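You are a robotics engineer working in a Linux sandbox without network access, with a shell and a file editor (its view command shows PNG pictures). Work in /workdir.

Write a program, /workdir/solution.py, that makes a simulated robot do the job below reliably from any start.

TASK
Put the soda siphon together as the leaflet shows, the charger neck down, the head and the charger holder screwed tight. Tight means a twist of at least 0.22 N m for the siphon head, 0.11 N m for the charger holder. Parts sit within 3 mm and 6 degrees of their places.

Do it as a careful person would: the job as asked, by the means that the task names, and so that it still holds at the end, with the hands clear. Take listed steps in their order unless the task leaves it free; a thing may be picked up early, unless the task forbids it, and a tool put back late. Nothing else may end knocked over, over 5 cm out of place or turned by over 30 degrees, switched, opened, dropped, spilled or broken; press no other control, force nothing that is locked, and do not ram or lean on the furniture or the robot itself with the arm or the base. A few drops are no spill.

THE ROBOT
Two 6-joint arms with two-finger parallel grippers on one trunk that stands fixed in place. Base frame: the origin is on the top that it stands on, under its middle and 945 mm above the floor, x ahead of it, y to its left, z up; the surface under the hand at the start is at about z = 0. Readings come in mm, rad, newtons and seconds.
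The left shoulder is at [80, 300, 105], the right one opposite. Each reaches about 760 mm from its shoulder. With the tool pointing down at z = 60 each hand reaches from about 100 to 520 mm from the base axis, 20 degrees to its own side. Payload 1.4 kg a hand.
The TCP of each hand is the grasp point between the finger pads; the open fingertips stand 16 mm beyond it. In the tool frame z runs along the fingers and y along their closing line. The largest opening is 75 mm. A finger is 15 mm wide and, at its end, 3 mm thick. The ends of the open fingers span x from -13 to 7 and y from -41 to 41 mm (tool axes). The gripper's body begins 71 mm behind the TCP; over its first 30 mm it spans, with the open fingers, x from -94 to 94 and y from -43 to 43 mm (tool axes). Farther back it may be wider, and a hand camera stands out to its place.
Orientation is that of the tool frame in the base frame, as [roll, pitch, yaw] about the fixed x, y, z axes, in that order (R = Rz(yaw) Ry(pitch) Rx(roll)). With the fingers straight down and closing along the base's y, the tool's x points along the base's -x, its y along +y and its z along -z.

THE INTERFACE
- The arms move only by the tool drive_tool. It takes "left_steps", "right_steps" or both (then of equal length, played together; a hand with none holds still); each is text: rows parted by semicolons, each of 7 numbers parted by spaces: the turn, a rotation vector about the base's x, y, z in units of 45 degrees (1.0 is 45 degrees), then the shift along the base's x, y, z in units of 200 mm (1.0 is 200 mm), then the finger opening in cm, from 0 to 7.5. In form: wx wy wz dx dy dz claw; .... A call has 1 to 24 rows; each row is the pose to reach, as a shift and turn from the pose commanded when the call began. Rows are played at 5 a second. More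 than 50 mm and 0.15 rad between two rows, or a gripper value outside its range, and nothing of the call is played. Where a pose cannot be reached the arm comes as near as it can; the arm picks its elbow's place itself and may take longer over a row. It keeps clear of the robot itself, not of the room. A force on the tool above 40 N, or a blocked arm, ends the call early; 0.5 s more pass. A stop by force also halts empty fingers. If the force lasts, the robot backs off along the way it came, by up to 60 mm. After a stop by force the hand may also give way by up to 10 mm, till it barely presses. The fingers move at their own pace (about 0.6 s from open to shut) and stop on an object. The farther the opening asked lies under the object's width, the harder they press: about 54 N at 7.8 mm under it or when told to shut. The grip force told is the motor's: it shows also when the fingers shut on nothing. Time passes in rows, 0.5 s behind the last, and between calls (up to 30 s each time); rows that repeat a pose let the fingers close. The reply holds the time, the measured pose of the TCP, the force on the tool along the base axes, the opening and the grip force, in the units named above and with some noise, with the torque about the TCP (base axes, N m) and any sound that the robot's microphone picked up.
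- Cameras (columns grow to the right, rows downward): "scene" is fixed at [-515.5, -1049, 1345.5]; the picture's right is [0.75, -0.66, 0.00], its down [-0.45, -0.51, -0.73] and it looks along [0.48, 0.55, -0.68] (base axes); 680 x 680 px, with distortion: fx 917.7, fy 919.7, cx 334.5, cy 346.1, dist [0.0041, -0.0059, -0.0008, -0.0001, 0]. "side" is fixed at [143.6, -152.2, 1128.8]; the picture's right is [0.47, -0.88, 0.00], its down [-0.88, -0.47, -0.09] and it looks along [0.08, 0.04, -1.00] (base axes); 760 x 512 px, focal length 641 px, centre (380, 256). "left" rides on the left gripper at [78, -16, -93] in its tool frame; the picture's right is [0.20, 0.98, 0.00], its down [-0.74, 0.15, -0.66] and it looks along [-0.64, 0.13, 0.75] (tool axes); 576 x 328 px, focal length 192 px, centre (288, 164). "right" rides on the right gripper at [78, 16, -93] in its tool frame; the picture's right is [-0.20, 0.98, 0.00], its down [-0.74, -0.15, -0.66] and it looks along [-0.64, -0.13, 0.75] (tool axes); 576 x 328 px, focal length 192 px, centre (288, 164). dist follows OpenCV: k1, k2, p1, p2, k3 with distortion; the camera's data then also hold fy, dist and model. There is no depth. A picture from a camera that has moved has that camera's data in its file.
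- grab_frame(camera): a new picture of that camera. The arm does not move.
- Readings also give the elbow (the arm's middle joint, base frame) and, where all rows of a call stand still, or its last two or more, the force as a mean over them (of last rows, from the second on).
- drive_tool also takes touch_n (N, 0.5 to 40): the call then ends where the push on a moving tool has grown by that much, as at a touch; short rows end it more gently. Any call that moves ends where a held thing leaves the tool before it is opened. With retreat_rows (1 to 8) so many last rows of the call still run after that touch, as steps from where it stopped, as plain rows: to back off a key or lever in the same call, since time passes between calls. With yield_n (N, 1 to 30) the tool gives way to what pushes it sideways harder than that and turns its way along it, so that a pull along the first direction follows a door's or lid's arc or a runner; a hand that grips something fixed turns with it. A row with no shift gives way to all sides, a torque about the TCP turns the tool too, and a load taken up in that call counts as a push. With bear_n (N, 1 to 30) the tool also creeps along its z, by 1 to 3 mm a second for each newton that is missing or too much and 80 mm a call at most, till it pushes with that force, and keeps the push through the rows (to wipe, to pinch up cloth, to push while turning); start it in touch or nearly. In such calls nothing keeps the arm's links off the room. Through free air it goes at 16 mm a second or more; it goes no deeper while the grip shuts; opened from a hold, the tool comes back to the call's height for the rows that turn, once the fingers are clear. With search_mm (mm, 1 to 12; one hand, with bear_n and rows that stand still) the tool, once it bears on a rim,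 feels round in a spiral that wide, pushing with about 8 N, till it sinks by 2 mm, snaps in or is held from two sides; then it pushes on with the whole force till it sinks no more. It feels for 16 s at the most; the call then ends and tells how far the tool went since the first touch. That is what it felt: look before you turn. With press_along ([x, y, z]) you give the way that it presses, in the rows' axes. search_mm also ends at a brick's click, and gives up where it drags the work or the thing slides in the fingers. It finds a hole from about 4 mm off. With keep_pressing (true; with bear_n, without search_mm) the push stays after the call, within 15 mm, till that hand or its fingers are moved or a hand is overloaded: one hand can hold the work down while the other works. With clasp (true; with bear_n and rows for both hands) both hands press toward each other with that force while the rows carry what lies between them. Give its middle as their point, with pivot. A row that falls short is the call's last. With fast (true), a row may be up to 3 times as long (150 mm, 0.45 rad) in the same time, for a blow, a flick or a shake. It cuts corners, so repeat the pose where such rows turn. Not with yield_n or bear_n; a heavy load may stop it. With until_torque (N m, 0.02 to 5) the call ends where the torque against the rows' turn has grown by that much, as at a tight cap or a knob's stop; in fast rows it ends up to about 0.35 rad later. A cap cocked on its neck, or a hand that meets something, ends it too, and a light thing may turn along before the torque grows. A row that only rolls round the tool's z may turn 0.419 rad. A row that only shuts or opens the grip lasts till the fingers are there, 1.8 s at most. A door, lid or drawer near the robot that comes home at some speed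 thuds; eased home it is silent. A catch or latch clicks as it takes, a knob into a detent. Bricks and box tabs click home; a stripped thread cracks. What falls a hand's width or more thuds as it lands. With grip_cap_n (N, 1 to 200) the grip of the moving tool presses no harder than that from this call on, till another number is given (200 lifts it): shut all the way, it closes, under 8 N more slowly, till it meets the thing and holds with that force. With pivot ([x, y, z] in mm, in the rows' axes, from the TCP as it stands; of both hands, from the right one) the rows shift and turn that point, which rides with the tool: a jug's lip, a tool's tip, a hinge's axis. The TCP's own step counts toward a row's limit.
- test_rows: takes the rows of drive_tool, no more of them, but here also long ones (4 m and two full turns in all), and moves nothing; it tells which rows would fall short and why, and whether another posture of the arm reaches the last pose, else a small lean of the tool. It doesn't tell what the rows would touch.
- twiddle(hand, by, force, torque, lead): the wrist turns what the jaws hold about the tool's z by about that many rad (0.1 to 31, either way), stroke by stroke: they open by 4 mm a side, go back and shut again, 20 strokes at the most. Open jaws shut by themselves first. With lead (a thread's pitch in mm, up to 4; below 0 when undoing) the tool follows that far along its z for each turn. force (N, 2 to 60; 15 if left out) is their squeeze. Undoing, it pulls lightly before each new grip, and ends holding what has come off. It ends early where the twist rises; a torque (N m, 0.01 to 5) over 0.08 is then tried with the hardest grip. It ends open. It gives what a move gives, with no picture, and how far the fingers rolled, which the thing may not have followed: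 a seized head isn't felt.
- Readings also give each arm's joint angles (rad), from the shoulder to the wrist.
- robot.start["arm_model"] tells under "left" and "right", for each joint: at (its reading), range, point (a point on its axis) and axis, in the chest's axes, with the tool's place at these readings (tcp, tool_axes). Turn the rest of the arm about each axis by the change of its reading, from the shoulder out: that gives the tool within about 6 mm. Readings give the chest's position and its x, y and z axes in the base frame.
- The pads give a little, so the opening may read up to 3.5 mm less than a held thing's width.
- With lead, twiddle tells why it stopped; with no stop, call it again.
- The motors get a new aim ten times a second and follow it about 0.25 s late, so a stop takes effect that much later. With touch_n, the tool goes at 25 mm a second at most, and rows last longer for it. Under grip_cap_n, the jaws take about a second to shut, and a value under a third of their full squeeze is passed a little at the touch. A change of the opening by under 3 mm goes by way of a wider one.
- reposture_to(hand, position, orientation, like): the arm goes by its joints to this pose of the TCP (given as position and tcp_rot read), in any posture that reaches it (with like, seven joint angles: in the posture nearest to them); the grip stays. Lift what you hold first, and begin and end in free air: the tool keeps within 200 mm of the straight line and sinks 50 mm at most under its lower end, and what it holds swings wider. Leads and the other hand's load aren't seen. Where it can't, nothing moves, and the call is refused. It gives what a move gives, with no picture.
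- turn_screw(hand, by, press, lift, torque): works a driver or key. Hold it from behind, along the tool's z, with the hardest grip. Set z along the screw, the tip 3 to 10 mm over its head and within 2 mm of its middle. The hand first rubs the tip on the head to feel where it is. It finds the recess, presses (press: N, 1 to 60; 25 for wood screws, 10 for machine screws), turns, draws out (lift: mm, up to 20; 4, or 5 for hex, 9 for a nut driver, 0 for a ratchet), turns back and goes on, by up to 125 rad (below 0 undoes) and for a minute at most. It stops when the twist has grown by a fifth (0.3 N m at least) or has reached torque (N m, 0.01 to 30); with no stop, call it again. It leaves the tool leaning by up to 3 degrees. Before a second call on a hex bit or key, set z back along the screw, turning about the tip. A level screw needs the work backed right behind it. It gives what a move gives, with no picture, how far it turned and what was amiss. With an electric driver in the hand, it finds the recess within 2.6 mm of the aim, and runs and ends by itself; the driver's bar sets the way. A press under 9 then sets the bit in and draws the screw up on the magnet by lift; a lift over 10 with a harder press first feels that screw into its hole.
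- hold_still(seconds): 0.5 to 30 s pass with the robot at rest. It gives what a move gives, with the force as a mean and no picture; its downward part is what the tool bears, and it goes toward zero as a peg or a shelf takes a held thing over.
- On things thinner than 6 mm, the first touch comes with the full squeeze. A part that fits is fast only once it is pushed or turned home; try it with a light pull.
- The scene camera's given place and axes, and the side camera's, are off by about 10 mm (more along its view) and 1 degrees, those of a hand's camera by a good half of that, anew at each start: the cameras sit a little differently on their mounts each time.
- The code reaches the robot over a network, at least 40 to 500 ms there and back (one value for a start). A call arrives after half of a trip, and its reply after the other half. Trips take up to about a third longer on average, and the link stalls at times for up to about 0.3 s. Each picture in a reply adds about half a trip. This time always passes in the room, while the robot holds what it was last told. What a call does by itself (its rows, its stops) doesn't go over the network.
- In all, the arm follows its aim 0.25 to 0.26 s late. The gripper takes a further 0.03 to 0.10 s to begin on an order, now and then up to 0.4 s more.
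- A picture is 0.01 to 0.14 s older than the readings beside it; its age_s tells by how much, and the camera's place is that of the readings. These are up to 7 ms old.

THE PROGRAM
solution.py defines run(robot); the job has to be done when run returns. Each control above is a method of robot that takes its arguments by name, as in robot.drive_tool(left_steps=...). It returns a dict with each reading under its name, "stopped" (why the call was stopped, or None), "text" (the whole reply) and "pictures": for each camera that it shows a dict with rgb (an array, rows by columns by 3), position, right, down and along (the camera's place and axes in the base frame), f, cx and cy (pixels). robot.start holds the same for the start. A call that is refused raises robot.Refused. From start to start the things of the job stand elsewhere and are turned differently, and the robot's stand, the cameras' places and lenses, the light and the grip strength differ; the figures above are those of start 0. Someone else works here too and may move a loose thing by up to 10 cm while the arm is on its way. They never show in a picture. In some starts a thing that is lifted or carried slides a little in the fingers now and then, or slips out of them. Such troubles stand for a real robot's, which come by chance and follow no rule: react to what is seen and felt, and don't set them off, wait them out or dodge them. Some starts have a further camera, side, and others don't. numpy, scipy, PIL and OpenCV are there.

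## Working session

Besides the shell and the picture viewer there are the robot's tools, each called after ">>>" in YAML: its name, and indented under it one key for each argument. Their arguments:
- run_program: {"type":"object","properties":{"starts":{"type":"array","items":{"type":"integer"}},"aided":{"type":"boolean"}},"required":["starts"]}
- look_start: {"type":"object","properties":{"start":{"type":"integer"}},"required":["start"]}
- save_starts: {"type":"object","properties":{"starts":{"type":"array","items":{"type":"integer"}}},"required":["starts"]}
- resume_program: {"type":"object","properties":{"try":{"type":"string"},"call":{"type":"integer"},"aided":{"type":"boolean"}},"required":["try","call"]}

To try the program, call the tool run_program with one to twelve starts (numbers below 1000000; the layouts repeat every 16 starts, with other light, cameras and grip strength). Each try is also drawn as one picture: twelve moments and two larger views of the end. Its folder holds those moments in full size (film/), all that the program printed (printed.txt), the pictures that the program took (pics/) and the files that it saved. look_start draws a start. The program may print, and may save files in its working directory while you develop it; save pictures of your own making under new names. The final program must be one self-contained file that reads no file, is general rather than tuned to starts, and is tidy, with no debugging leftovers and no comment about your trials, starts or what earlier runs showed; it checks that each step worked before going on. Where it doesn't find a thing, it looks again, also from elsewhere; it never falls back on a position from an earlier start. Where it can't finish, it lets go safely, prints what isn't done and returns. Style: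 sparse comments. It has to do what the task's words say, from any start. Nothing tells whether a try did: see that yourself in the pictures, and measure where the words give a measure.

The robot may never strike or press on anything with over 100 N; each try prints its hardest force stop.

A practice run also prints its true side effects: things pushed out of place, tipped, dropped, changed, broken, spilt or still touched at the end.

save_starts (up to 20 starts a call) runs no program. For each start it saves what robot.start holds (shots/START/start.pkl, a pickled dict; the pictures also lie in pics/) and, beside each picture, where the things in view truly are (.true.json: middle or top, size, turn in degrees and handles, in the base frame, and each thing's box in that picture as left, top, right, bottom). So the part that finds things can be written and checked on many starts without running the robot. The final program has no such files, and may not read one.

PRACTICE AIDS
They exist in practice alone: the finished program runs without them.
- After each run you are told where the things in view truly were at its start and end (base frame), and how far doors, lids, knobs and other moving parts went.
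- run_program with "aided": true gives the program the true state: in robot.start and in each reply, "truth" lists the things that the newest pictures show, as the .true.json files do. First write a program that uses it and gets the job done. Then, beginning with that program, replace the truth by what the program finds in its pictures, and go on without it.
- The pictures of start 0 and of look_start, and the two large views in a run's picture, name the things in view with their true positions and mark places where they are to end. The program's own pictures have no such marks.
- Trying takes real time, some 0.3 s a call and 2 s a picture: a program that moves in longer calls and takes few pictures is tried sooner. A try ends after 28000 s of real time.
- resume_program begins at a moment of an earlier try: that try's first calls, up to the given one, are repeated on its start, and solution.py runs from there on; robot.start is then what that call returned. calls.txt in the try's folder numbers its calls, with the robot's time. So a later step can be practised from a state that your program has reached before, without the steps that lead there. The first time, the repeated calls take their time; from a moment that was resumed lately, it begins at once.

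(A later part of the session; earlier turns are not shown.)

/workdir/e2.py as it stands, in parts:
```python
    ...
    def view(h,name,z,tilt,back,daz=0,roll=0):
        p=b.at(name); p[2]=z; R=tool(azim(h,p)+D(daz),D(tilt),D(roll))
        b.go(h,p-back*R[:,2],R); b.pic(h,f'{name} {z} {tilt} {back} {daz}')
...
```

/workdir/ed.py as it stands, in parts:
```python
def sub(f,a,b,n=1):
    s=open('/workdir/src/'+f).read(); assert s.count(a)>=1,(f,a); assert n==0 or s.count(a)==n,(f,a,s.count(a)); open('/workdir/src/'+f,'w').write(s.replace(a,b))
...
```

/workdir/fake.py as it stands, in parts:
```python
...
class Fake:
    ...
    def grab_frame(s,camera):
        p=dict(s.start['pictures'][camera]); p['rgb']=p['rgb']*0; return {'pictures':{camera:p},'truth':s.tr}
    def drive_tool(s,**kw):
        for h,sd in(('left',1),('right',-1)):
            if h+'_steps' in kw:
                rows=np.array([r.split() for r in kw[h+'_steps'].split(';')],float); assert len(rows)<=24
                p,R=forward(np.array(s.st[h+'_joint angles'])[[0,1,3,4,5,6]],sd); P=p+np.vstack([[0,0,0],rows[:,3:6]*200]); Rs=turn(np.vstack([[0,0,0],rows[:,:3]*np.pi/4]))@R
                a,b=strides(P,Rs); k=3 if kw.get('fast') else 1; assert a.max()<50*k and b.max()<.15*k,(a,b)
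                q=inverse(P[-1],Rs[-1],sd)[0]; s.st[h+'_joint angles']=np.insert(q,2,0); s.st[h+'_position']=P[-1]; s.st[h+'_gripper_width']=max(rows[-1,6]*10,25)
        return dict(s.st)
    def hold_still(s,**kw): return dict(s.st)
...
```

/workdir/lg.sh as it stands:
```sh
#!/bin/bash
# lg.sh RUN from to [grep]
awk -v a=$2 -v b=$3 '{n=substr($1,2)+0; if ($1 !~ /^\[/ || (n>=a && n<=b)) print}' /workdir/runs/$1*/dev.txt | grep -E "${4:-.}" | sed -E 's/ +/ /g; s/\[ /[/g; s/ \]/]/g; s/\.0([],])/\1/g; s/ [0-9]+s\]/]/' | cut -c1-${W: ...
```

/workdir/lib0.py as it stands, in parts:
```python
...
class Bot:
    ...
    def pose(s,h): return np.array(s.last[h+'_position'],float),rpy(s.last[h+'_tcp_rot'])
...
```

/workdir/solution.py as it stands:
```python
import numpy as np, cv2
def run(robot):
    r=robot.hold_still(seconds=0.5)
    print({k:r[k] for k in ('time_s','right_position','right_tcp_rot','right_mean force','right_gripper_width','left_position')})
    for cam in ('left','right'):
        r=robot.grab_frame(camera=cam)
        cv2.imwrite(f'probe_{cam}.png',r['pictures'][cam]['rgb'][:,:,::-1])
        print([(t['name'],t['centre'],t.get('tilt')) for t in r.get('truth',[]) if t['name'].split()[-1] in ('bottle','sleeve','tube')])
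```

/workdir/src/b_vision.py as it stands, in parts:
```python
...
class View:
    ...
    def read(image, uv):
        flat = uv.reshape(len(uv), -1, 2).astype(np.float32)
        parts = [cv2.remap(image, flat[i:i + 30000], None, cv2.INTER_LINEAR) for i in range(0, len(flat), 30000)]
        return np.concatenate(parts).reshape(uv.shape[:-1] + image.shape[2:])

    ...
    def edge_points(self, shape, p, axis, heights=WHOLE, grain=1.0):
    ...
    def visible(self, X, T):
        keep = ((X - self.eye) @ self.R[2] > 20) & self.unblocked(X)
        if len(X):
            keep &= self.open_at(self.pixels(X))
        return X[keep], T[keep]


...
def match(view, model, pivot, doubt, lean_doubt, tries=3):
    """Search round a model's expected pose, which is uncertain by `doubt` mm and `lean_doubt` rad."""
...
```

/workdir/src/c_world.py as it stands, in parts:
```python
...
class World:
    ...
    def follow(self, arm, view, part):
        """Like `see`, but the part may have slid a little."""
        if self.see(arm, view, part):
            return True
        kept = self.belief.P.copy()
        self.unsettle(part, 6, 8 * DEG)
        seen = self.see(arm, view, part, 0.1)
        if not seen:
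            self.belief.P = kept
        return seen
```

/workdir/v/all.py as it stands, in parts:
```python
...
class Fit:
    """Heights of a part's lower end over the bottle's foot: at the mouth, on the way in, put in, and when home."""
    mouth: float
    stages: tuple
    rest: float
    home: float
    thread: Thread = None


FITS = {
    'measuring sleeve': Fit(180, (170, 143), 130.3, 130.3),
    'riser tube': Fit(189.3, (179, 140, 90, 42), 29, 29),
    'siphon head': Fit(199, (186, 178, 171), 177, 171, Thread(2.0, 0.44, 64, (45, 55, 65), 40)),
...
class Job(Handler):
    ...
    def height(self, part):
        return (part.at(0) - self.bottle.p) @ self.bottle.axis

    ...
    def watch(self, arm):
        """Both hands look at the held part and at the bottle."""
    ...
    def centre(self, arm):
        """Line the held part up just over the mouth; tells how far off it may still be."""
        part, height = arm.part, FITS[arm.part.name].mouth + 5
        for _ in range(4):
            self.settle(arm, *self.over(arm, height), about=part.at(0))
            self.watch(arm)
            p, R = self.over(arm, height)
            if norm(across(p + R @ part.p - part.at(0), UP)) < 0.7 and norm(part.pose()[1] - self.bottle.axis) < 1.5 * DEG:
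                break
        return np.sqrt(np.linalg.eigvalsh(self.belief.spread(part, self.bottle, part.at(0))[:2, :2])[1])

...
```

```bash
cd /workdir; ls runs | grep -E "^01[5-9]|^021" | tr '\n' ' '; cat > fb.py <<'E'
import re,glob,sys,numpy as np
pat=re.compile(r'\[(\d+) \d+s\]\s+see (\w) (\w+) (True|False) q([\d.]+) n(\d+) sh \[(.*?)\] rot \[(.*?)\] est \[(.*?)\] \[(.*?)\](?: true \[(.*?)\] (\d+))?')
rows=[]
for f in sorted(sum((glob.glob(f'runs/{p}*/dev.txt') for p in sys.argv[1:]),[])):
    prev=None; ctx=''; off={}
    for l in open(f):
        if '>>' in l: ctx=l.split('>>')[1].split()[0]
        m=pat.match(l)
        if not m: prev=None; continue
        n,h,part,ok,q,c,sh,rot,est,ax,tr,tilt=m.groups(); est=np.array(est.split(),float)
        e=est-np.array(tr.split(','),float) if tr else None
        if prev and prev[:3]==(n,h,part) and prev[3]=='False' and ok=='True':
            print(f[5:17],n,ctx[:6],h,part,'first q',prev[4],'n',prev[5],'-> q',q,'n',c,'jump',np.round(est-prev[6]),'err',None if e is None else np.round(e),'was',None if e is None else np.round(prev[6]-est+e),'bottle',off.get('bottle'))
        if ok=='True' and e is not None: off[part]=np.round(e)
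        prev=(n,h,part,ok,q,c,est)
E
python3 fb.py 016 017 018 019 021 | sed -E 's/ +/ /g; s/\[ /[/g; s/\.( |\])/\1/g' > fb.txt; wc -l fb.txt; grep -E " (lower|post|insert) " fb.txt | head -120
```

```text
015_start177 015_start178 015_start179 015_start180 015_start181 015_start182 015_start183 015_start184 015_start185 015_start187 016_start192 016_start193 016_start199 016_start202 016_start204 016_start205 016_start206 016_start207 017_start192 018_start208 018_start210 018_start211 018_start212 018_start213 018_start214 018_start216 018_start217 019_start218 019_start219 019_start220 019_start221 019_start222 019_start223 019_start224 019_start225 019_start226 019_start227 021_start232 121 fb.txt
016_start193 397 post r head first q 0.64 n 83 -> q 0.63 n 83 jump [2 -1 8] err [7 -5 -0] was [5 -4 -8] bottle [9 -4 0]
016_start193 402 post l head first q 0.48 n 136 -> q 0.67 n 140 jump [-1 1 -8] err [5 -4 -7] was [7 -5 1] bottle [9 -4 0]
016_start193 403 post r head first q 0.67 n 83 -> q 0.67 n 83 jump [1 -0 8] err [6 -4 1] was [5 -3 -7] bottle [9 -4 -0]
016_start193 406 post l head first q 0.49 n 136 -> q 0.58 n 148 jump [3 -2 -9] err [8 -8 -9] was [5 -6 0] bottle [9 -4 -0]
016_start193 407 post r head first q 0.67 n 86 -> q 0.67 n 86 jump [-2 4 9] err [6 -2 -0] was [9 -7 -9] bottle [9 -4 0]
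016_start193 412 post l head first q 0.49 n 135 -> q 0.71 n 140 jump [-1 -2 -8] err [5 -4 -8] was [7 -1 0] bottle [9 -4 0]
016_start193 413 post r head first q 0.67 n 86 -> q 0.67 n 86 jump [2 -1 8] err [6 -5 0] was [5 -4 -8] bottle [9 -4 0]
016_start193 415 post l head first q 0.53 n 138 -> q 0.75 n 139 jump [-2 2 -8] err [5 -3 -8] was [7 -5 0] bottle [9 -4 0]
016_start193 416 post r head first q 0.63 n 87 -> q 0.66 n 84 jump [3 -3 8] err [7 -6 1] was [4 -3 -7] bottle [10 -4 0]
016_start193 421 post l head first q 0.49 n 134 -> q 0.75 n 140 jump [-3 4 -8] err [5 -2 -6] was [8 -6 2] bottle [10 -4 0]
016_start193 422 post r head first q 0.56 n 90 -> q 0.64 n 80 jump [3 -2 10] err [7 -4 2] was [4 -2 -7] bottle [10 -4 0]
016_start193 427 post l head first q 0.36 n 131 -> q 0.79 n 140 jump [-3 2 -10] err [3 -4 -7] was [6 -6 3] bottle [10 -4 0]
016_start193 428 post r head first q 0.51 n 90 -> q 0.61 n 81 jump [3 -3 8] err [7 -6 1] was [4 -3 -8] bottle [10 -4 0]
016_start193 433 post l head first q 0.42 n 135 -> q 0.75 n 140 jump [-3 3 -8] err [4 -2 -7] was [7 -6 1] bottle [10 -4 0]
016_start193 434 post r head first q 0.51 n 67 -> q 0.57 n 82 jump [3 -3 8] err [6 -6 1] was [4 -3 -7] bottle [10 -4 0]
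016_start193 439 post l head first q 0.54 n 135 -> q 0.72 n 140 jump [-2 2 -8] err [5 -3 -5] was [8 -6 3] bottle [10 -4 0]
016_start193 440 post r head first q 0.50 n 85 -> q 0.53 n 95 jump [3 -5 6] err [7 -10 -3] was [4 -5 -8] bottle [10 -4 0]
016_start193 443 lower r head first q 0.48 n 90 -> q 0.64 n 84 jump [-3 6 -3] err [4 -7 1] was [7 -12 3] bottle [9 -4 0]
016_start199 76 post r sleeve first q 0.34 n 92 -> q 0.57 n 75 jump [-6 8 2] err [-1 7 -0] was [4 -0 -2] bottle [-1 4 0]
016_start199 391 post l head first q 0.65 n 87 -> q 0.68 n 90 jump [2 1 5] err [-2 2 -2] was [-4 1 -6] bottle [-2 5 0]
016_start199 395 post r head first q 0.61 n 143 -> q 0.59 n 143 jump [-3 -1 -5] err [-4 2 -5] was [-2 2 0] bottle [-2 5 0]
016_start199 396 post l head first q 0.66 n 89 -> q 0.65 n 87 jump [2 1 6] err [-2 2 -1] was [-4 1 -7] bottle [-2 5 0]
016_start199 399 post r head first q 0.65 n 140 -> q 0.65 n 140 jump [-2 -1 -5] err [-3 0 -7] was [-1 1 -2] bottle [-2 5 0]
016_start199 400 post l head first q 0.69 n 89 -> q 0.73 n 87 jump [2 1 5] err [-2 2 -1] was [-4 1 -6] bottle [-2 5 0]
016_start199 402 post r head first q 0.58 n 148 -> q 0.57 n 149 jump [-2 -1 -6] err [-3 1 -8] was [-2 2 -2] bottle [-2 5 0]
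016_start199 403 post l head first q 0.71 n 63 -> q 0.73 n 62 jump [2 2 8] err [-1 3 1] was [-4 1 -8] bottle [-2 4 0]
016_start199 408 post r head first q 0.37 n 135 -> q 0.61 n 144 jump [-3 -2 -8] err [-4 2 -6] was [-1 4 2] bottle [-2 4 0]
016_start202 115 post r sleeve first q 0.66 n 107 -> q 0.69 n 112 jump [2 -4 4] err [16 1 1] was [14 5 -3] bottle [15 4 0]
016_start202 121 post r sleeve first q 0.73 n 116 -> q 0.75 n 116 jump [-0 -0 -4] err [16 -0 1] was [16 0 6] bottle [14 3 0]
016_start202 141 lower r sleeve first q 0.60 n 36 -> q 0.52 n 77 jump [6 -14 -9] err [22 -13 -8] was [16 1 1] bottle [14 2 0]
016_start204 344 lower r riser first q 0.77 n 139 -> q 0.78 n 159 jump [-7 -2 -2] err [-4 -1 3] was [2 1 5] bottle [1 4 0]
016_start204 347 lower r riser first q 0.73 n 139 -> q 0.70 n 156 jump [-9 -3 0] err [-7 -1 0] was [1 2 -0] bottle [1 4 0]
016_start204 410 post l bottle first q 0.52 n 71 -> q 0.55 n 71 jump [14 -2 1] err [14 1 1] was [0 3 0] bottle [0 3 0]
016_start204 411 post r head first q 0.66 n 77 -> q 0.64 n 81 jump [8 -3 6] err [9 -3 2] was [0 0 -4] bottle [13 1 1]
016_start204 416 post l head first q 0.57 n 137 -> q 0.61 n 143 jump [-2 2 -9] err [7 -2 -5] was [8 -4 4] bottle [13 1 1]
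016_start204 416 post l bottle first q 0.38 n 61 -> q 0.53 n 64 jump [-7 2 -0] err [5 3 1] was [12 1 2] bottle [13 1 1]
016_start204 438 lower r head first q 0.68 n 94 -> q 0.67 n 94 jump [-1 0 -5] err [8 -1 1] was [9 -2 7] bottle [10 2 2]
016_start204 440 lower l head first q 0.55 n 137 -> q 0.69 n 137 jump [-3 -1 7] err [4 -2 9] was [8 -1 2] bottle [10 2 2]
016_start204 750 post r charger first q 0.51 n 37 -> q 0.54 n 38 jump [4 5 0] err [2 4 3] was [-1 -2 3] bottle [0 -1 2]
016_start204 766 post r charger first q 0.55 n 28 -> q 0.56 n 28 jump [7 -2 0] err [10 2 3] was [3 4 3] bottle [-0 -1 2]
016_start205 211 post r sleeve first q 0.63 n 77 -> q 0.55 n 78 jump [1 0 2] err [-8 9 -0] was [-9 9 -3] bottle [-9 8 0]
016_start205 231 lower r sleeve first q 0.57 n 28 -> q 0.53 n 53 jump [5 -0 -11] err [-5 7 -12] was [-10 8 -1] bottle [-10 8 0]
016_start205 353 lower r riser first q 0.77 n 10 -> q 0.60 n 49 jump [28 -7 -7] err [16 0 -9] was [-13 7 -2] bottle [-9 7 0]
018_start208 272 post r bottle first q 0.35 n 49 -> q 0.60 n 52 jump [3 6 -0] err [-11 -1 -0] was [-15 -7 0] bottle [-13 -7 0]
018_start208 273 post l sleeve first q 0.58 n 110 -> q 0.60 n 110 jump [-1 -1 -5] err [-12 -1 -2] was [-11 -0 4] bottle [-12 -3 0]
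018_start208 279 post l sleeve first q 0.60 n 116 -> q 0.62 n 116 jump [-0 -0 -4] err [-13 -5 1] was [-13 -5 6] bottle [-12 -6 -1]
018_start208 285 post l sleeve first q 0.65 n 98 -> q 0.66 n 98 jump [1 1 4] err [-13 -7 2] was [-15 -8 -2] bottle [-13 -8 -1]
018_start208 291 post l sleeve first q 0.58 n 115 -> q 0.58 n 117 jump [-1 -0 -4] err [-13 -7 2] was [-12 -7 5] bottle [-12 -8 -1]
018_start208 316 post l sleeve first q 0.53 n 97 -> q 0.52 n 98 jump [-1 -1 -5] err [-12 -8 -1] was [-12 -7 4] bottle [-12 -8 -1]
018_start208 322 post l sleeve first q 0.58 n 68 -> q 0.62 n 59 jump [2 1 6] err [-13 -8 1] was [-15 -9 -5] bottle [-12 -9 -1]
018_start208 343 post l sleeve first q 0.52 n 51 -> q 0.54 n 47 jump [-0 -0 0] err [-13 -8 -0] was [-13 -7 -1] bottle [-12 -8 -1]
018_start208 506 insert l bottle first q 0.84 n 19 -> q 0.85 n 20 jump [-4 1 0] err [-10 -6 0] was [-6 -7 0] bottle [-7 -7 0]
018_start208 757 post r charger first q 0.69 n 40 -> q 0.65 n 33 jump [-8 -4 -1] err [-16 -9 1] was [-9 -5 2] bottle [-8 -6 -2]
018_start208 763 post r charger first q 0.67 n 42 -> q 0.62 n 46 jump [-1 0 0] err [-18 -8 1] was [-17 -8 1] bottle [-8 -6 -2]
018_start208 769 post r charger first q 0.60 n 41 -> q 0.57 n 48 jump [8 -5 1] err [-10 -13 2] was [-18 -8 1] bottle [-8 -6 -2]
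018_start208 775 post r charger first q 0.64 n 36 -> q 0.69 n 32 jump [0 6 0] err [-10 -7 2] was [-10 -13 2] bottle [-8 -6 -2]
018_start208 781 post r charger first q 0.72 n 40 -> q 0.70 n 32 jump [-1 -0 0] err [-11 -7 2] was [-10 -7 2] bottle [-8 -6 -2]
018_start210 135 post r riser first q 0.78 n 92 -> q 0.79 n 90 jump [-4 8 -3] err [-6 8 -2] was [-1 0 1] bottle [-1 -0 0]
018_start210 344 lower l charger first q 0.69 n 45 -> q 0.69 n 45 jump [-0 0 4] err [-1 -0 3] was [-1 -0 -1] bottle [-3 2 -0]
018_start211 173 lower l sleeve first q 0.47 n 64 -> q 0.60 n 64 jump [1 0 -7] err [1 2 4] was [0 2 11] bottle [-3 2 0]
018_start211 176 lower l sleeve first q 0.59 n 18 -> q 0.65 n 20 jump [-1 -1 4] err [1 2 -4] was [2 3 -8] bottle [-2 2 -1]
018_start211 179 lower l sleeve first q 0.00 n 13 -> q 0.69 n 21 jump [-13 -7 -4] err [-14 -6 -7] was [-2 1 -3] bottle [-2 2 -1]
018_start211 530 lower r bottle first q 0.70 n 68 -> q 0.68 n 70 jump [-4 3 -0] err [-8 6 -1] was [-3 3 -1] bottle [-4 3 -1]
018_start212 112 lower r riser first q 0.63 n 57 -> q 0.82 n 52 jump [-2 5 2] err [-6 4 3] was [-4 -1 2] bottle [-5 1 0]
018_start212 115 lower r riser first q 0.63 n 58 -> q 0.63 n 67 jump [2 -2 -6] err [-4 2 -4] was [-6 4 2] bottle [-5 0 0]
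018_start212 117 lower l riser first q 0.80 n 42 -> q 0.81 n 42 jump [3 -3 5] err [-2 -2 2] was [-5 1 -3] bottle [-5 0 0]
018_start212 163 post l head first q 0.65 n 178 -> q 0.64 n 178 jump [-0 0 -4] err [-3 -4 2] was [-2 -4 6] bottle [-4 -0 0]
018_start212 304 post l charger first q 0.72 n 64 -> q 0.71 n 64 jump [-0 0 -4] err [-1 -2 -3] was [-0 -2 2] bottle [-3 -1 -0]
018_start214 57 post l sleeve first q 0.57 n 77 -> q 0.63 n 77 jump [1 0 -6] err [-7 -3 -6] was [-7 -3 0] bottle [-7 -2 0]
018_start214 62 post r sleeve first q 0.75 n 129 -> q 0.75 n 129 jump [0 1 5] err [-6 -2 -0] was [-6 -3 -6] bottle [-7 -2 0]
018_start214 69 post l sleeve first q 0.53 n 79 -> q 0.55 n 78 jump [0 0 -6] err [-8 -2 -6] was [-8 -2 0] bottle [-7 -2 0]
018_start214 71 lower r sleeve first q 0.72 n 105 -> q 0.71 n 104 jump [1 0 5] err [-6 -2 1] was [-7 -2 -5] bottle [-7 -2 0]
018_start214 72 lower l sleeve first q 0.55 n 78 -> q 0.54 n 78 jump [-0 -1 -13] err [-6 -3 -13] was [-6 -2 0] bottle [-7 -2 0]
018_start214 74 lower r sleeve first q 0.44 n 75 -> q 0.70 n 84 jump [1 1 13] err [-6 -2 -1] was [-6 -4 -13] bottle [-7 -2 0]
018_start214 81 post l sleeve first q 0.52 n 89 -> q 0.54 n 89 jump [4 4 -2] err [-8 -2 1] was [-12 -6 2] bottle [-6 -1 0]
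018_start214 87 post l sleeve first q 0.54 n 78 -> q 0.50 n 84 jump [-1 -0 -3] err [-7 -3 -2] was [-6 -3 1] bottle [-7 -2 0]
018_start214 345 post r charger first q 0.60 n 69 -> q 0.66 n 55 jump [4 4 -6] err [-2 0 -8] was [-6 -4 -2] bottle [-8 1 -1]
018_start216 252 lower r riser first q 0.56 n 13 -> q 0.52 n 25 jump [1 -3 2] err [9 -5 2] was [8 -2 0] bottle [7 -1 0]
018_start216 339 lower l head first q 0.67 n 96 -> q 0.68 n 93 jump [-0 -1 -8] err [6 1 -1] was [7 2 7] bottle [8 -1 0]
018_start216 341 lower r head first q 0.76 n 121 -> q 0.75 n 121 jump [0 0 8] err [7 1 6] was [7 1 -2] bottle [8 -1 0]
019_start218 294 post r charger first q 0.65 n 62 -> q 0.68 n 65 jump [1 1 -5] err [17 5 -4] was [17 4 1] bottle [11 3 -0]
019_start218 300 post r charger first q 0.61 n 61 -> q 0.60 n 62 jump [0 0 4] err [15 3 1] was [15 3 -4] bottle [11 4 -0]
019_start219 201 lower r riser first q 0.59 n 11 -> q 0.63 n 28 jump [7 -7 27] err [16 -21 26] was [9 -14 -1] bottle [9 -14 -0]
019_start219 207 post l riser first q 0.69 n 160 -> q 0.86 n 130 jump [-4 4 -26] err [13 -16 0] was [16 -21 26] bottle [9 -14 -0]
019_start219 426 lower l charger first q 0.69 n 40 -> q 0.69 n 38 jump [1 -0 5] err [9 -14 2] was [8 -13 -2] bottle [10 -12 -0]
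019_start220 359 post l charger first q 0.71 n 67 -> q 0.71 n 67 jump [0 -0 4] err [2 3 0] was [2 3 -3] bottle [0 5 -1]
019_start222 165 lower r riser first q 0.65 n 16 -> q 0.62 n 20 jump [-13 14 -6] err [-21 15 -6] was [-9 2 -0] bottle [-7 1 0]
019_start222 435 lower r holder first q 0.64 n 58 -> q 0.64 n 59 jump [0 0 -4] err [-8 3 -3] was [-8 3 2] bottle [-6 3 -1]
019_start223 57 post r sleeve first q 0.41 n 91 -> q 0.55 n 105 jump [3 -6 -4] err [4 1 -1] was [1 7 3] bottle [4 2 0]
019_start223 317 post l charger first q 0.71 n 69 -> q 0.76 n 67 jump [-0 0 -4] err [3 2 -3] was [3 1 1] bottle [2 0 0]
019_start223 323 post l charger first q 0.67 n 63 -> q 0.65 n 67 jump [-0 0 0] err [2 0 1] was [2 0 0] bottle [2 2 0]
019_start223 335 lower l charger first q 0.68 n 47 -> q 0.69 n 48 jump [0 0 5] err [2 0 4] was [2 0 -1] bottle [2 2 0]
019_start224 104 lower l sleeve first q 0.73 n 63 -> q 0.72 n 64 jump [-2 3 0] err [-13 4 0] was [-11 0 0] bottle [-10 0 0]
019_start224 210 lower r head first q 0.50 n 95 -> q 0.55 n 95 jump [5 -6 5] err [-8 3 1] was [-14 9 -4] bottle [-11 -1 -0]
019_start224 212 lower l head first q 0.63 n 181 -> q 0.63 n 181 jump [-4 4 -5] err [-11 8 -3] was [-7 4 2] bottle [-11 -1 -0]
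019_start224 337 lower l charger first q 0.69 n 52 -> q 0.73 n 54 jump [0 -1 4] err [-12 -3 2] was [-12 -2 -2] bottle [-14 -2 0]
019_start225 403 post l holder first q 0.73 n 103 -> q 0.76 n 102 jump [-2 2 3] err [13 -1 -0] was [15 -3 -3] bottle [12 -3 -1]
019_start227 65 post l sleeve first q 0.50 n 80 -> q 0.57 n 85 jump [0 0 -10] err [-2 4 -10] was [-2 4 -0] bottle [-2 4 0]
019_start227 68 lower l sleeve first q 0.52 n 83 -> q 0.63 n 61 jump [-0 -0 -4] err [-2 4 -13] was [-2 5 -9] bottle [-2 4 0]
019_start227 70 lower r sleeve first q 0.34 n 83 -> q 0.71 n 95 jump [-2 -3 13] err [-5 3 0] was [-3 6 -12] bottle [-2 4 0]
019_start227 74 lower l sleeve first q 0.53 n 43 -> q 0.48 n 28 jump [-1 -2 -0] err [-6 -1 1] was [-5 1 1] bottle [-3 4 0]
019_start227 98 post r riser first q 0.34 n 72 -> q 0.83 n 68 jump [-7 8 3] err [-1 4 3] was [6 -4 -1] bottle [-2 4 0]
021_start232 284 post l charger first q 0.65 n 65 -> q 0.69 n 67 jump [0 -0 0] err [4 0 -2] was [4 0 -2] bottle [4 -2 0]
021_start232 289 post l charger first q 0.69 n 62 -> q 0.69 n 62 jump [0 -0 4] err [7 0 2] was [7 1 -2] bottle [5 -2 -0]
021_start232 295 post l charger first q 0.72 n 68 -> q 0.81 n 59 jump [1 -1 -5] err [9 1 -5] was [8 2 -0] bottle [6 0 -0]
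021_start232 374 lower r bottle first q 0.65 n 18 -> q 0.60 n 21 jump [0 -0 0] err [7 0 -1] was [7 0 -1] bottle [7 0 -1]
```

```bash
cd /workdir; cp -r src src_020; cat ed.py; python3 - <<'E'
exec(open('ed.py').read())
sub('c_world','''        """Like `see`, but the part may have slid a little."""
        if self.see(arm, view, part):
            return True
''','''        """Like `see`, but the part may have slid a little. A held one that is mostly hidden is not sought farther."""
        if self.see(arm, view, part):
            return True
        if part.arm and len(view.visible(*view.edge_points(part.shape, *part.pose()))[0]) < 30:
            return False
''')
sub('g_job','''    """Heights of a part's lower end over the bottle's foot: at the mouth, on the way in, put in, and when home."""
    mouth: float
    stages: tuple
    rest: float
    home: float
    thread: Thread = None
''','''    """Heights of a part's lower end over the bottle's foot: at the mouth, on the way in, put in, and when home.

    From below `guided` it slides home by itself."""
    mouth: float
    stages: tuple
    rest: float
    home: float
    thread: Thread = None
    guided: float = 0
''')
sub('g_job','Fit(180, (170, 143), 130.3, 130.3)','Fit(180, (170, 143), 130.3, 130.3, guided=153)')
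sub('g_job','Fit(189.3, (179, 140, 90, 42), 29, 29)','Fit(189.3, (179, 140, 90, 42), 29, 29, guided=70)')
sub('g_job','''about=part.at(0))
                self.watch(arm)
                if self.height(part) < max(''','''about=part.at(0))
                if self.height(part) < fit.guided:
                    return True
                self.watch(arm)
                if self.height(part) < max(''')
E
diff -r src src_020; ls -la runs/*/calls.pkl | awk '{print $5,$9}'; cat snap.py ld.py
```

```text
def sub(f,a,b,n=1):
    s=open('/workdir/src/'+f).read(); assert s.count(a)>=1,(f,a); assert n==0 or s.count(a)==n,(f,a,s.count(a)); open('/workdir/src/'+f,'w').write(s.replace(a,b))
def between(f,a,b,new):
    s=open('/workdir/src/'+f).read(); i=s.index(a); j=len(s) if b is None else s.index(b,i); open('/workdir/src/'+f,'w').write(s[:i]+new+s[j:])
39459147 runs/015_start187/calls.pkl
34791320 runs/016_start207/calls.pkl
6885224 runs/017_start192/calls.pkl
102991676 runs/021_start232/calls.pkl
1135032 runs/m0_1/calls.pkl
1135032 runs/m10_1/calls.pkl
1135032 runs/m12_1/calls.pkl
1135032 runs/m13_1/calls.pkl
1135032 runs/m14_1/calls.pkl
1135032 runs/m1_1/calls.pkl
1135032 runs/m5_1/calls.pkl
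1135032 runs/m9_1/calls.pkl
# snap.py SOLUTION RUN N : replay a run with the program it was made with; save the world before call N+1
import sys,pickle,os
sol,run_,N=sys.argv[1:4]; src=open(sol).read(); D=f'/workdir/runs/{run_}'; os.makedirs(D+'/rp',exist_ok=True); f=open(D+'/calls.pkl','rb'); os.chdir(D+'/rp'); exec(src)
def state(w): return dict(arms=[{k:(v.name if isinstance(v,Part) else vars(v) if isinstance(v,Grip) else v) for k,v in vars(a).items()} for a in w.arms],parts=[dict(p=p.p,axis=p.axis,shown=p.shown,lost=p.lost) for p in w.parts],boxes=[dict(p=b.p,R=b.R) for b in w.boxes],fitted={p.name:z for p,z in w.fitted.items()},P=w.belief.P,readings=w.readings)
class Rob:
    class Refused(Exception): pass
    def __init__(s): s.start=pickle.load(f)[2]; s.n=0
    def __getattr__(s,name):
        def call(**kw):
            if s.n>=int(N): pickle.dump(state(W[0]),open(f'{D}/state{N}.pkl','wb')); print('saved'); os._exit(0)
            n,k,rep=pickle.load(f); s.n+=1
            assert n==name and set(k)==set(kw),(s.n,n,name)
            return rep
        return call
W=[]; init=Job.__init__
def init2(s,r): init(s,r); W.append(s)
Job.__init__=init2
Dev.keep=lambda *a:None
run(Rob())
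from mc import *
def calls(run):
    f=open(f'/workdir/runs/{run}/calls.pkl','rb'); C=[]
    try:
        while 1: C.append(pickle.load(f))
    except EOFError: return C
def restore(run,N):
    d=pickle.load(open(f'/workdir/runs/{run}/state{N}.pkl','rb')); w=world(2); by={p.name:p for p in w.parts}
    for p,v in zip(w.parts,d['parts']): vars(p).update(v)
    for p,v in zip(w.boxes,d['boxes']): vars(p).update(v)
    w.fitted={by[n]:z for n,z in d['fitted'].items()}; vars(w.bottle).update(stacked(w.fitted)); w.to_do=[p for p in w.to_do if p not in w.fitted]
    for a,v in zip(w.arms,d['arms']):
        vars(a).update(v); a.part=by.get(a.part); a.grip=a.grip and Grip(**a.grip)
        if a.part: a.part.arm=a
    w.belief.P=d['P']; w.readings=d['readings']; return w
def reshoot(w,C,a,b,part):
    shots=[]
    for i in range(a+1,b+1):
        name,kw,rep=C[i]
        if name!='grab_frame': w.note(rep); continue
        arm=getattr(w,kw['camera']); w.picture=lambda arm: rep['pictures'][arm.name]; shots.append(w.shoot(arm,[part],True))
        print(i,[('%.2f'%s.merit,s.rest[0],s.rest[1]) for s in shots[-1].sights[part] if s.merit>.3])
        if not w.find(shots,[part]): print('  FOUND',part.at(part.shape.height/2),part.axis)
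    return shotsTraceback (most recent call last):
  File "<stdin>", line 2, in <module>
  File "<string>", line 2, in sub
FileNotFoundError: [Errno 2] No such file or directory: '/workdir/src/c_world'
```

```bash
cd /workdir; cat > ed.py <<'E'
def _p(f): return '/workdir/src/'+f+('' if f.endswith('.py') else '.py')
def sub(f,a,b,n=1):
    s=open(_p(f)).read(); assert s.count(a)>=1,(f,a); assert n==0 or s.count(a)==n,(f,a,s.count(a)); open(_p(f),'w').write(s.replace(a,b))
def between(f,a,b,new):
    s=open(_p(f)).read(); i=s.index(a); j=len(s) if b is None else s.index(b,i); open(_p(f),'w').write(s[:i]+new+s[j:])
E
python3 - <<'E'
exec(open('ed.py').read())
sub('c_world','''        """Like `see`, but the part may have slid a little."""
        if self.see(arm, view, part):
            return True
''','''        """Like `see`, but the part may have slid a little. A held one that is mostly hidden is not sought farther."""
        if self.see(arm, view, part):
            return True
        if part.arm and len(view.visible(*view.edge_points(part.shape, *part.pose()))[0]) < 30:
            return False
''')
sub('g_job','''    """Heights of a part's lower end over the bottle's foot: at the mouth, on the way in, put in, and when home."""
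    mouth: float
    stages: tuple
    rest: float
    home: float
    thread: Thread = None
''','''    """Heights of a part's lower end over the bottle's foot: at the mouth, on the way in, put in, and when home.

    From below `guided` it slides home by itself."""
    mouth: float
    stages: tuple
    rest: float
    home: float
    thread: Thread = None
    guided: float = 0
''')
sub('g_job','Fit(180, (170, 143), 130.3, 130.3)','Fit(180, (170, 143), 130.3, 130.3, guided=153)')
sub('g_job','Fit(189.3, (179, 140, 90, 42), 29, 29)','Fit(189.3, (179, 140, 90, 42), 29, 29, guided=70)')
sub('g_job','''about=part.at(0))
                self.watch(arm)
                if self.height(part) < max(''','''about=part.at(0))
                if self.height(part) < fit.guided:
                    return True
                self.watch(arm)
                if self.height(part) < max(''')
E
diff -r src src_020 | head -40
# near misses in the aided logs: every trouble and every retry
for r in runs/018_* runs/019_* runs/021_*; do echo "$r: $(grep -c '>> lower' $r/dev.txt) lowers, $(grep -c '<< lower False' $r/dev.txt) failed; $(grep -c '>> post' $r/dev.txt) posts; $(grep TROUBLE $r/dev.txt | sed -E 's/.*TROUBLE //' | sort | uniq -c | tr -s ' ' | tr '\n' ';')"; done
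```

```text
diff -r src/c_world.py src_020/c_world.py
281c281
<         """Like `see`, but the part may have slid a little. A held one that is mostly hidden is not sought farther."""
---
>         """Like `see`, but the part may have slid a little."""
284,285d283
<         if part.arm and len(view.visible(*view.edge_points(part.shape, *part.pose()))[0]) < 30:
<             return False
diff -r src/g_job.py src_020/g_job.py
15,17c15
<     """Heights of a part's lower end over the bottle's foot: at the mouth, on the way in, put in, and when home.
< 
<     From below `guided` it slides home by itself."""
---
>     """Heights of a part's lower end over the bottle's foot: at the mouth, on the way in, put in, and when home."""
23d20
<     guided: float = 0
27,28c24,25
<     'measuring sleeve': Fit(180, (170, 143), 130.3, 130.3, guided=153),
<     'riser tube': Fit(189.3, (179, 140, 90, 42), 29, 29, guided=70),
---
>     'measuring sleeve': Fit(180, (170, 143), 130.3, 130.3),
>     'riser tube': Fit(189.3, (179, 140, 90, 42), 29, 29),
204,205d200
<                 if self.height(part) < fit.guided:
<                     return True
runs/018_start208: 8 lowers, 3 failed; 12 posts;  1 approach the left hand does not get round the measuring sleeve; 1 pick the measuring sleeve slipped out of the right hand; 1 travel a move of the right arm was refused: row 18 steps farther than a row can; nothing moved; 2 travel the measuring sleeve slipped out of the left hand; 2 travel the right arm does not get through; 1 travel the siphon head slipped out of the left hand;
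runs/018_start210: 5 lowers, 0 failed; 7 posts;  1 approach the siphon head is not where it was;
runs/018_start211: 6 lowers, 1 failed; 8 posts;  1 approach the charger is not where it was; 1 put_down the charger slipped out of the right hand; 1 travel the charger slipped out of the left hand; 1 travel the measuring sleeve slipped out of the right hand; 1 travel the siphon head slipped out of the right hand;
runs/018_start212: 5 lowers, 0 failed; 7 posts;  1 approach the siphon head is not where it was;
runs/018_start213: 4 lowers, 1 failed; 5 posts;  6 mount neither hand can take the charger to its place; 1 travel the charger slipped out of the left hand; 1 travel the riser tube slipped out of the left hand;
runs/018_start214: 6 lowers, 1 failed; 8 posts;  1 approach the charger holder is not where it was; 1 pick the siphon head slipped out of the left hand;
runs/018_start216: 5 lowers, 0 failed; 7 posts;  1 travel a move of the left arm was refused: row 17 steps farther than a row can; nothing moved; 1 travel the measuring sleeve slipped out of the left hand; 1 travel the riser tube slipped out of the right hand; 1 travel the siphon head slipped out of the right hand;
runs/018_start217: 2 lowers, 0 failed; 3 posts;  6 mount neither hand can take the siphon head to its place; 1 travel the siphon head slipped out of the left hand;
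runs/019_start218: 5 lowers, 0 failed; 7 posts; 
runs/019_start219: 6 lowers, 1 failed; 8 posts;  1 pick the bottle slipped out of the left hand; 1 pick the siphon head slipped out of the left hand;
runs/019_start220: 5 lowers, 0 failed; 7 posts; 
runs/019_start221: 6 lowers, 1 failed; 8 posts; 
runs/019_start222: 8 lowers, 3 failed; 10 posts; 
runs/019_start223: 5 lowers, 0 failed; 7 posts;  1 pick the siphon head slipped out of the left hand;
runs/019_start224: 5 lowers, 0 failed; 7 posts; 
runs/019_start225: 5 lowers, 0 failed; 7 posts; 
runs/019_start226: 5 lowers, 0 failed; 7 posts; 
runs/019_start227: 5 lowers, 0 failed; 7 posts; 
runs/021_start232: 5 lowers, 0 failed; 7 posts;  1 approach the charger holder is not where it was;
```

```bash
cd /workdir; for r in 019_start221 019_start222; do for n in $(grep '<< lower False' runs/$r/dev.txt | sed -E 's/^\[([0-9]+).*/\1/'); do echo "== $r $n"; W=150 ./lg.sh $r $((n-13)) $n | grep -v "bottle False" | tail -22; done; done
```

```text
== 019_start221 457
[448] see r bottle True q0.63 n100 sh [-0.9 -0.1 0.7] rot [-0.2 -0.4 -0.] est [360.1 126. 89.4] [-0.6 -0.] true [365, 120, 90] 0
[448] see r holder True q0.79 n42 sh [-2.3 -1.8 1.] rot [-0.2 0. -0.] est [360.2 125.3 274.4] [-0.2 -0.1] true [368, 119, 273] 1
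[448] OFFSET [1.8 -0.5] h 242.5 [0.3 -0.1]
[449] drive l 2 d [-1. -0. -7.2] w0 P [365.1 114.5 300.9] F [0.7 0.1 1.5] Tz -0.02 0.03 g 32.0 27.9 
[450] see l holder True q0.77 n99 sh [-0.2 0.1 -0.] rot [0.4 1.5 0.] est [358.4 126.6 267.4] [-0.3 -0.2] true [366, 120, 266] 0
[450] see l bottle True q0.75 n58 sh [-1.3 0.1 0.1] rot [0.3 0.9 0.] est [359.8 126. 89.4] [-0.5 -0.1] true [365, 120, 90] 0
[451] see r bottle True q0.66 n88 sh [-0.4 -0.3 0.5] rot [0.1 -0.3 0.] est [359.9 125.9 89.4] [-0.5 -0.1] true [365, 120, 90] 0
[451] see r holder True q0.79 n43 sh [-1. -0.4 0.6] rot [-0.1 -0.3 -0.] est [358.7 126.7 267.9] [-0.5 -0.1] true [366, 120, 266] 0
[451] OFFSET [0.3 1.1] h 235.9 [0. -0.1]
[452] drive l 2 d [-0.1 -0.5 -7.6] w0 P [364.2 114.3 300.3] F [-0.6 -0.4 1.8] Tz -0.01 0.01 g 32.0 27.4 
[453] see l holder True q0.83 n96 sh [-0.6 0.3 0.2] rot [-0.1 0.4 -0.] est [358.1 126.5 266.3] [-1.3 0.5] true [366, 120, 266] 1
[453] see l bottle True q0.80 n58 sh [-1.3 0.3 -0.7] rot [0.2 0.7 0.] est [359.8 125.8 89.4] [-0.5 -0.1] true [365, 120, 90] 0
[454] see r bottle True q0.65 n88 sh [-0.1 -0.2 1.3] rot [0.5 -0.1 0.] est [360.1 125.8 89.4] [-0.5 -0.1] true [365, 120, 90] 0
[454] see r holder True q0.73 n43 sh [-0.5 -0.1 1.1] rot [0.1 -0.1 0.] est [358.4 126.5 267.7] [-1.6 0.6] true [366, 120, 266] 1
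[454] OFFSET [0.4 0.7] h 235.7 [-1.1 0.7]
[455] drive l 2 d [0.2 -0.5 -3.] w0 P [364.1 113.7 300.] F [-1.1 1.8 2.5] Tz -0.04 0.02 g 32.0 27.3 
[456] see l holder True q0.82 n96 sh [-0.6 0.3 0.1] rot [-0.2 0.3 -0.] est [358.4 125.7 268.1] [-1.9 0.6] true [366, 120, 266] 1
[456] see l bottle True q0.76 n58 sh [-0.8 -0.1 1.1] rot [0.3 0.5 0.] est [360.1 125.7 89.5] [-0.5 -0.1] true [365, 120, 90] 0
[457] see r bottle True q0.64 n88 sh [-0.2 -0. 0.8] rot [0.3 -0.3 0.] est [360.3 125.7 89.5] [-0.5 -0.1] true [365, 120, 90] 0
[457] see r holder True q0.76 n43 sh [-0.7 -0.2 0.5] rot [0.1 -0. 0.] est [358.4 126.1 267.6] [-1.8 0.5] true [366, 120, 266] 1
[457] OFFSET [0.4 0.3] h 235.7 [-1.3 0.6]
[457] << lower False
== 019_start222 413
[404] see r bottle True q0.75 n134 sh [-0.3 -0.3 0.5] rot [-0. -0.1 -0.] est [334.8 3.2 89.2] [-0.2 -0.2] true [342, 1, 90] 0
[404] see r holder True q0.78 n41 sh [1.2 0.5 0.1] rot [1.3 0.3 0.] est [335.7 4. 272.] [-0.1 -1.3] true [343, 2, 270] 3
[404] OFFSET [1.5 2.] h 240.4 [0.1 -1.]
[405] drive l 1 d [-0.5 -0.3 -7.5] w0 P [339.2 -3.9 297.1] F [2.4 -0.2 2.7] Tz 0.03 -0.01 g 31.9 28.1 
[406] see l holder True q0.85 n91 sh [0.4 -0.3 -0.] rot [0.2 -0.2 0.] est [335. 2.5 268.6] [-0.9 -0.2] true [343, 1, 267] 1
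[406] see l bottle True q0.83 n59 sh [-0.9 -1. -0.2] rot [0.4 1.1 0.] est [334.7 3.1 89.2] [-0.2 -0.2] true [342, 1, 90] 0
[407] see r bottle True q0.76 n125 sh [-0.5 -0.3 0.6] rot [0. -0.2 -0.] est [334.8 3.1 89.2] [-0.2 -0.2] true [342, 1, 90] 0
[407] see r holder True q0.89 n41 sh [1.4 0.5 -0.5] rot [1. -0.1 0.] est [335.7 3.2 268.8] [-0.9 -0.5] true [343, 1, 267] 1
[407] OFFSET [1.9 1.] h 237.1 [-0.7 -0.3]
[408] drive l 2 d [-0.9 -0.6 -7.6] w0 P [338.7 -5.8 297.2] F [1.9 -1.3 5.1] Tz -0.04 0.02 g 31.9 27.9 
[409] see l holder True q0.82 n96 sh [0.5 -0.5 -0.1] rot [-0.5 -0.8 -0.] est [336.1 1.5 268.8] [-1.9 1.1] true [344, 0, 267] 1
[409] see l bottle True q0.84 n57 sh [-0.6 -0.4 0.] rot [0.4 0.8 0.] est [334.7 2.9 89.2] [-0.2 -0.2] true [342, 1, 90] 0
[410] see r bottle True q0.76 n125 sh [-1.1 0.3 0.5] rot [-0. -0.1 -0.] est [334.6 3.1 89.2] [-0.2 -0.2] true [342, 1, 90] 0
[410] see r holder True q0.83 n41 sh [1.4 0.9 -0.6] rot [1.2 0.1 0.] est [336.1 2. 268.8] [-1.8 0.8] true [344, 0, 267] 1
[410] OFFSET [3. -1.] h 237.2 [-1.6 1.]
[411] drive l 2 d [-0.5 -0.2 -2.] w0 P [338.9 -5.6 296.9] F [0.5 -0.3 3.] Tz -0.06 0.02 g 31.9 28.2 
[412] see l holder True q0.81 n96 sh [0.5 -0.5 -0.1] rot [-0.6 -0.9 -0.] est [336.1 1.8 268.3] [-1.9 1.1] true [344, 0, 267] 1
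[412] see l bottle True q0.83 n57 sh [-0.5 -0.1 -0.4] rot [0.5 0.9 0.] est [334.5 3.1 89.1] [-0.2 -0.2] true [342, 1, 90] 0
[413] see r bottle True q0.76 n125 sh [-0.7 0.4 1.3] rot [0.1 -0. 0.] est [334.6 3.3 89.2] [-0.2 -0.2] true [342, 1, 90] 0
[413] see r holder True q0.84 n41 sh [1.1 0.8 0.2] rot [1. 0.1 0.] est [336.2 2. 268.9] [-1.9 0.9] true [344, 0, 267] 1
[413] OFFSET [3.2 -1.2] h 237.3 [-1.7 1.2]
[413] << lower False
== 019_start222 441
[432] see r holder True q0.83 n60 sh [-1.3 -0. -0.9] rot [1.7 0.3 0.] est [333.1 1.1 301.6] [-0. -0.8] true [341, -2, 299] 1
[432] OFFSET [-1.7 -1.9] h 270.2 [0.4 -0.5]
[433] drive l 4 d [1.3 0.8 -25.6] w1 P [338.2 -5.8 304.8] F [-0.1 -0.5 0.8] Tz 0.01 0.0 g 31.9 28.7 
[434] see l holder True q0.83 n91 sh [1.1 -0.9 -0.1] rot [-0.6 -1. -0.] est [334.1 1.6 275.6] [-0.3 -0.1] true [342, -2, 274] 0
[434] see l bottle True q0.74 n67 sh [0.4 0.2 -0.] rot [0.4 0.7 0.] est [336.2 4.4 89.] [-0.4 -0.3] true [342, 1, 90] 0
[435] see r bottle True q0.72 n95 sh [-0.8 -2.4 1.4] rot [0.1 -0.7 -0.] est [336.5 4.3 89.] [-0.4 -0.3] true [342, 1, 90] 0
[435] see r holder False q0.64 n58 sh [0. -0.2 -4.] rot [-0.6 -0.6 -0.] est [333.9 1.2 275.7] [-0.4 -0.1] true [342, -2, 274] 0
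[435] see r holder True q0.64 n59 sh [-0. -0.4 -4.6] rot [-5.2 2.5 -0.1] est [333.9 1.2 271.4] [-1.1 1.1] true [342, -2, 274] 0
[435] OFFSET [-0.7 -2.9] h 239.9 [-0.7 1.4]
[436] drive l 1 d [0.8 0.3 -4.7] w2 P [339. -5.7 300.8] F [-0.7 0.4 -2.] Tz 0.06 0.01 g 31.9 28.3 
[437] see l holder True q0.81 n96 sh [1.1 -0.7 4.] rot [-0.3 -1. -0.] est [334.3 2.4 269.7] [-0.9 0.] true [342, -1, 271] 1
[437] see l bottle True q0.81 n60 sh [1.9 -1. -2.7] rot [0.8 0.8 0.] est [336.1 4.9 89.] [-0.4 -0.4] true [342, 1, 90] 0
[438] see r bottle True q0.76 n86 sh [-1.5 -2.5 0.7] rot [-0.1 -0.5 -0.] est [336. 4.6 89.] [-0.4 -0.4] true [342, 1, 90] 0
[438] see r holder True q0.63 n59 sh [-0.5 -0.6 1.5] rot [-0. -0.1 0.] est [334.1 1.8 271.7] [-1. 0.3] true [342, -1, 271] 1
[438] OFFSET [-0.3 -1.8] h 240.2 [-0.6 0.6]
[439] drive l 1 d [0.3 0.6 -5.] w1 P [339.5 -5.9 299.4] F [0.4 0.1 0.4] Tz 0.05 -0.05 g 31.9 28.1 
[440] see l holder True q0.82 n96 sh [1.9 -1.5 -0.1] rot [-0.4 -0.6 -0.] est [335. 1.7 271.] [-1.3 0.2] true [342, -1, 269] 1
[440] see l bottle True q0.80 n60 sh [1.5 -0.8 0.] rot [0.5 0.5 0.] est [336.4 4.4 89.] [-0.4 -0.4] true [342, 1, 90] 0
[441] see r bottle True q0.75 n85 sh [-1.7 -2. 0.8] rot [-0.1 -0.5 -0.] est [336.2 4.2 89.] [-0.5 -0.4] true [342, 1, 90] 0
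[441] see r holder True q0.59 n59 sh [-0.4 -0. -1.2] rot [0. 0.3 -0.] est [334.6 1.6 270.3] [-1. 0.] true [342, -1, 269] 1
[441] OFFSET [0.2 -1.8] h 238.8 [-0.6 0.4]
[441] << lower False
== 019_start222 472
[463] see r bottle True q0.75 n137 sh [-1.7 -1.4 1.4] rot [-0.3 -0.2 -0.] est [336.4 4.3 88.9] [-0.5 -0.3] true [342, 1, 90] 0
[463] see r holder True q0.57 n51 sh [0.4 -0.1 0.6] rot [1. 0.5 0.] est [335.2 2.8 273.3] [-0.4 -0.6] true [343, 0, 272] 2
[463] OFFSET [0.3 -0.4] h 241.9 [0.1 -0.4]
[464] drive l 2 d [-0. -0.1 -6.9] w0 P [340.2 -4.5 295.8] F [0.5 -0.6 2.] Tz 0.02 0.02 g 31.9 28.0 
[465] see l holder True q0.78 n98 sh [0.9 -0.6 -0.2] rot [0.2 -0. 0.2] est [335.6 3.1 266.8] [-0.5 -0.6] true [343, 0, 266] 1
[465] see l bottle True q0.80 n59 sh [0.1 0.4 -0.] rot [0.8 0.8 0.] est [336.5 4.3 88.9] [-0.5 -0.3] true [342, 1, 90] 0
[466] see r bottle True q0.78 n124 sh [-2. -1.7 1.6] rot [-0.2 -0.2 -0.] est [336.5 4.3 88.9] [-0.5 -0.3] true [342, 1, 90] 0
[466] see r holder True q0.65 n50 sh [-0.3 -0. 0.5] rot [0.5 0.1 0.] est [335.4 3. 267.1] [-0.4 -0.7] true [343, 0, 266] 1
[466] OFFSET [0.4 -0.2] h 235.7 [0.1 -0.4]
[467] drive l 2 d [0.1 0.3 -7.4] w0 P [339.7 -4. 296.1] F [-0.5 0.1 2.8] Tz 0.05 0.02 g 31.9 28.0 
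[468] see l holder True q0.81 n98 sh [0.9 -0.6 -0.1] rot [-0.5 -0.2 -0.4] est [335.4 2.7 267.] [-1.6 0.8] true [343, 0, 266] 0
[468] see l bottle True q0.83 n57 sh [0.2 -0.7 -0.1] rot [1. 1.2 0.] est [336.4 4.1 88.9] [-0.5 -0.3] true [342, 1, 90] 0
[469] see r bottle True q0.77 n124 sh [-1.2 -1.7 1.6] rot [-0.1 -0.1 -0.] est [336.6 4. 88.9] [-0.5 -0.3] true [342, 1, 90] 0
[469] see r holder True q0.64 n51 sh [0.4 -0. 0.7] rot [0.6 -0. 0.] est [335.4 2.8 267.3] [-1.4 0.6] true [343, 0, 266] 0
[469] OFFSET [0.8 -0.7] h 235.9 [-1. 0.9]
[470] drive l 2 d [0.2 -0.4 -1.9] w0 P [339.5 -3.8 295.9] F [-2.5 3.1 -0.3] Tz 0.04 -0.02 g 31.9 28.2 
[471] see l holder True q0.85 n91 sh [0.6 -0.4 -0.1] rot [0. -0.2 0.] est [334.9 2.5 267.1] [-1.6 1.1] true [343, 0, 266] 1
[471] see l bottle True q0.81 n57 sh [-0.3 -0.7 -0.1] rot [0.9 1.1 0.] est [336.6 3.8 89.] [-0.5 -0.3] true [342, 1, 90] 0
[472] see r bottle True q0.76 n124 sh [-1.3 -1.5 1.5] rot [-0. -0.2 -0.] est [336.7 3.7 89.] [-0.5 -0.3] true [342, 1, 90] 0
[472] see r holder True q0.69 n52 sh [-0.5 -0.3 0.6] rot [0.7 0.1 0.] est [335.1 2.9 267.3] [-1.5 0.8] true [343, 0, 266] 1
[472] OFFSET [0.4 -0.4] h 235.9 [-1. 1.2]
[472] << lower False
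```

```bash
cd /workdir; cat > probe.py <<'E'
import numpy as np
def show(robot,r):
    print({k:r[k] for k in ('left_position','left_force')})
    r=robot.grab_frame(camera='left')
    print([(t['name'],t['centre'],t.get('tilt')) for t in r.get('truth',[]) if t['name'].split()[-1] in ('bottle','holder','charger')])
def run(robot):
    show(robot,robot.hold_still(seconds=0.5))
    for rad in (2.5,4,6):
        a=np.arange(8)*np.pi/4
        rows=[f'0 0 0 {rad*np.cos(t)/200:.5f} {rad*np.sin(t)/200:.5f} 0 0' for t in a]+['0 0 0 0 0 0 0']
        show(robot,robot.drive_tool(left_steps='; '.join(rows)))
E
cp probe.py solution.py
```

```text
(no output)
```

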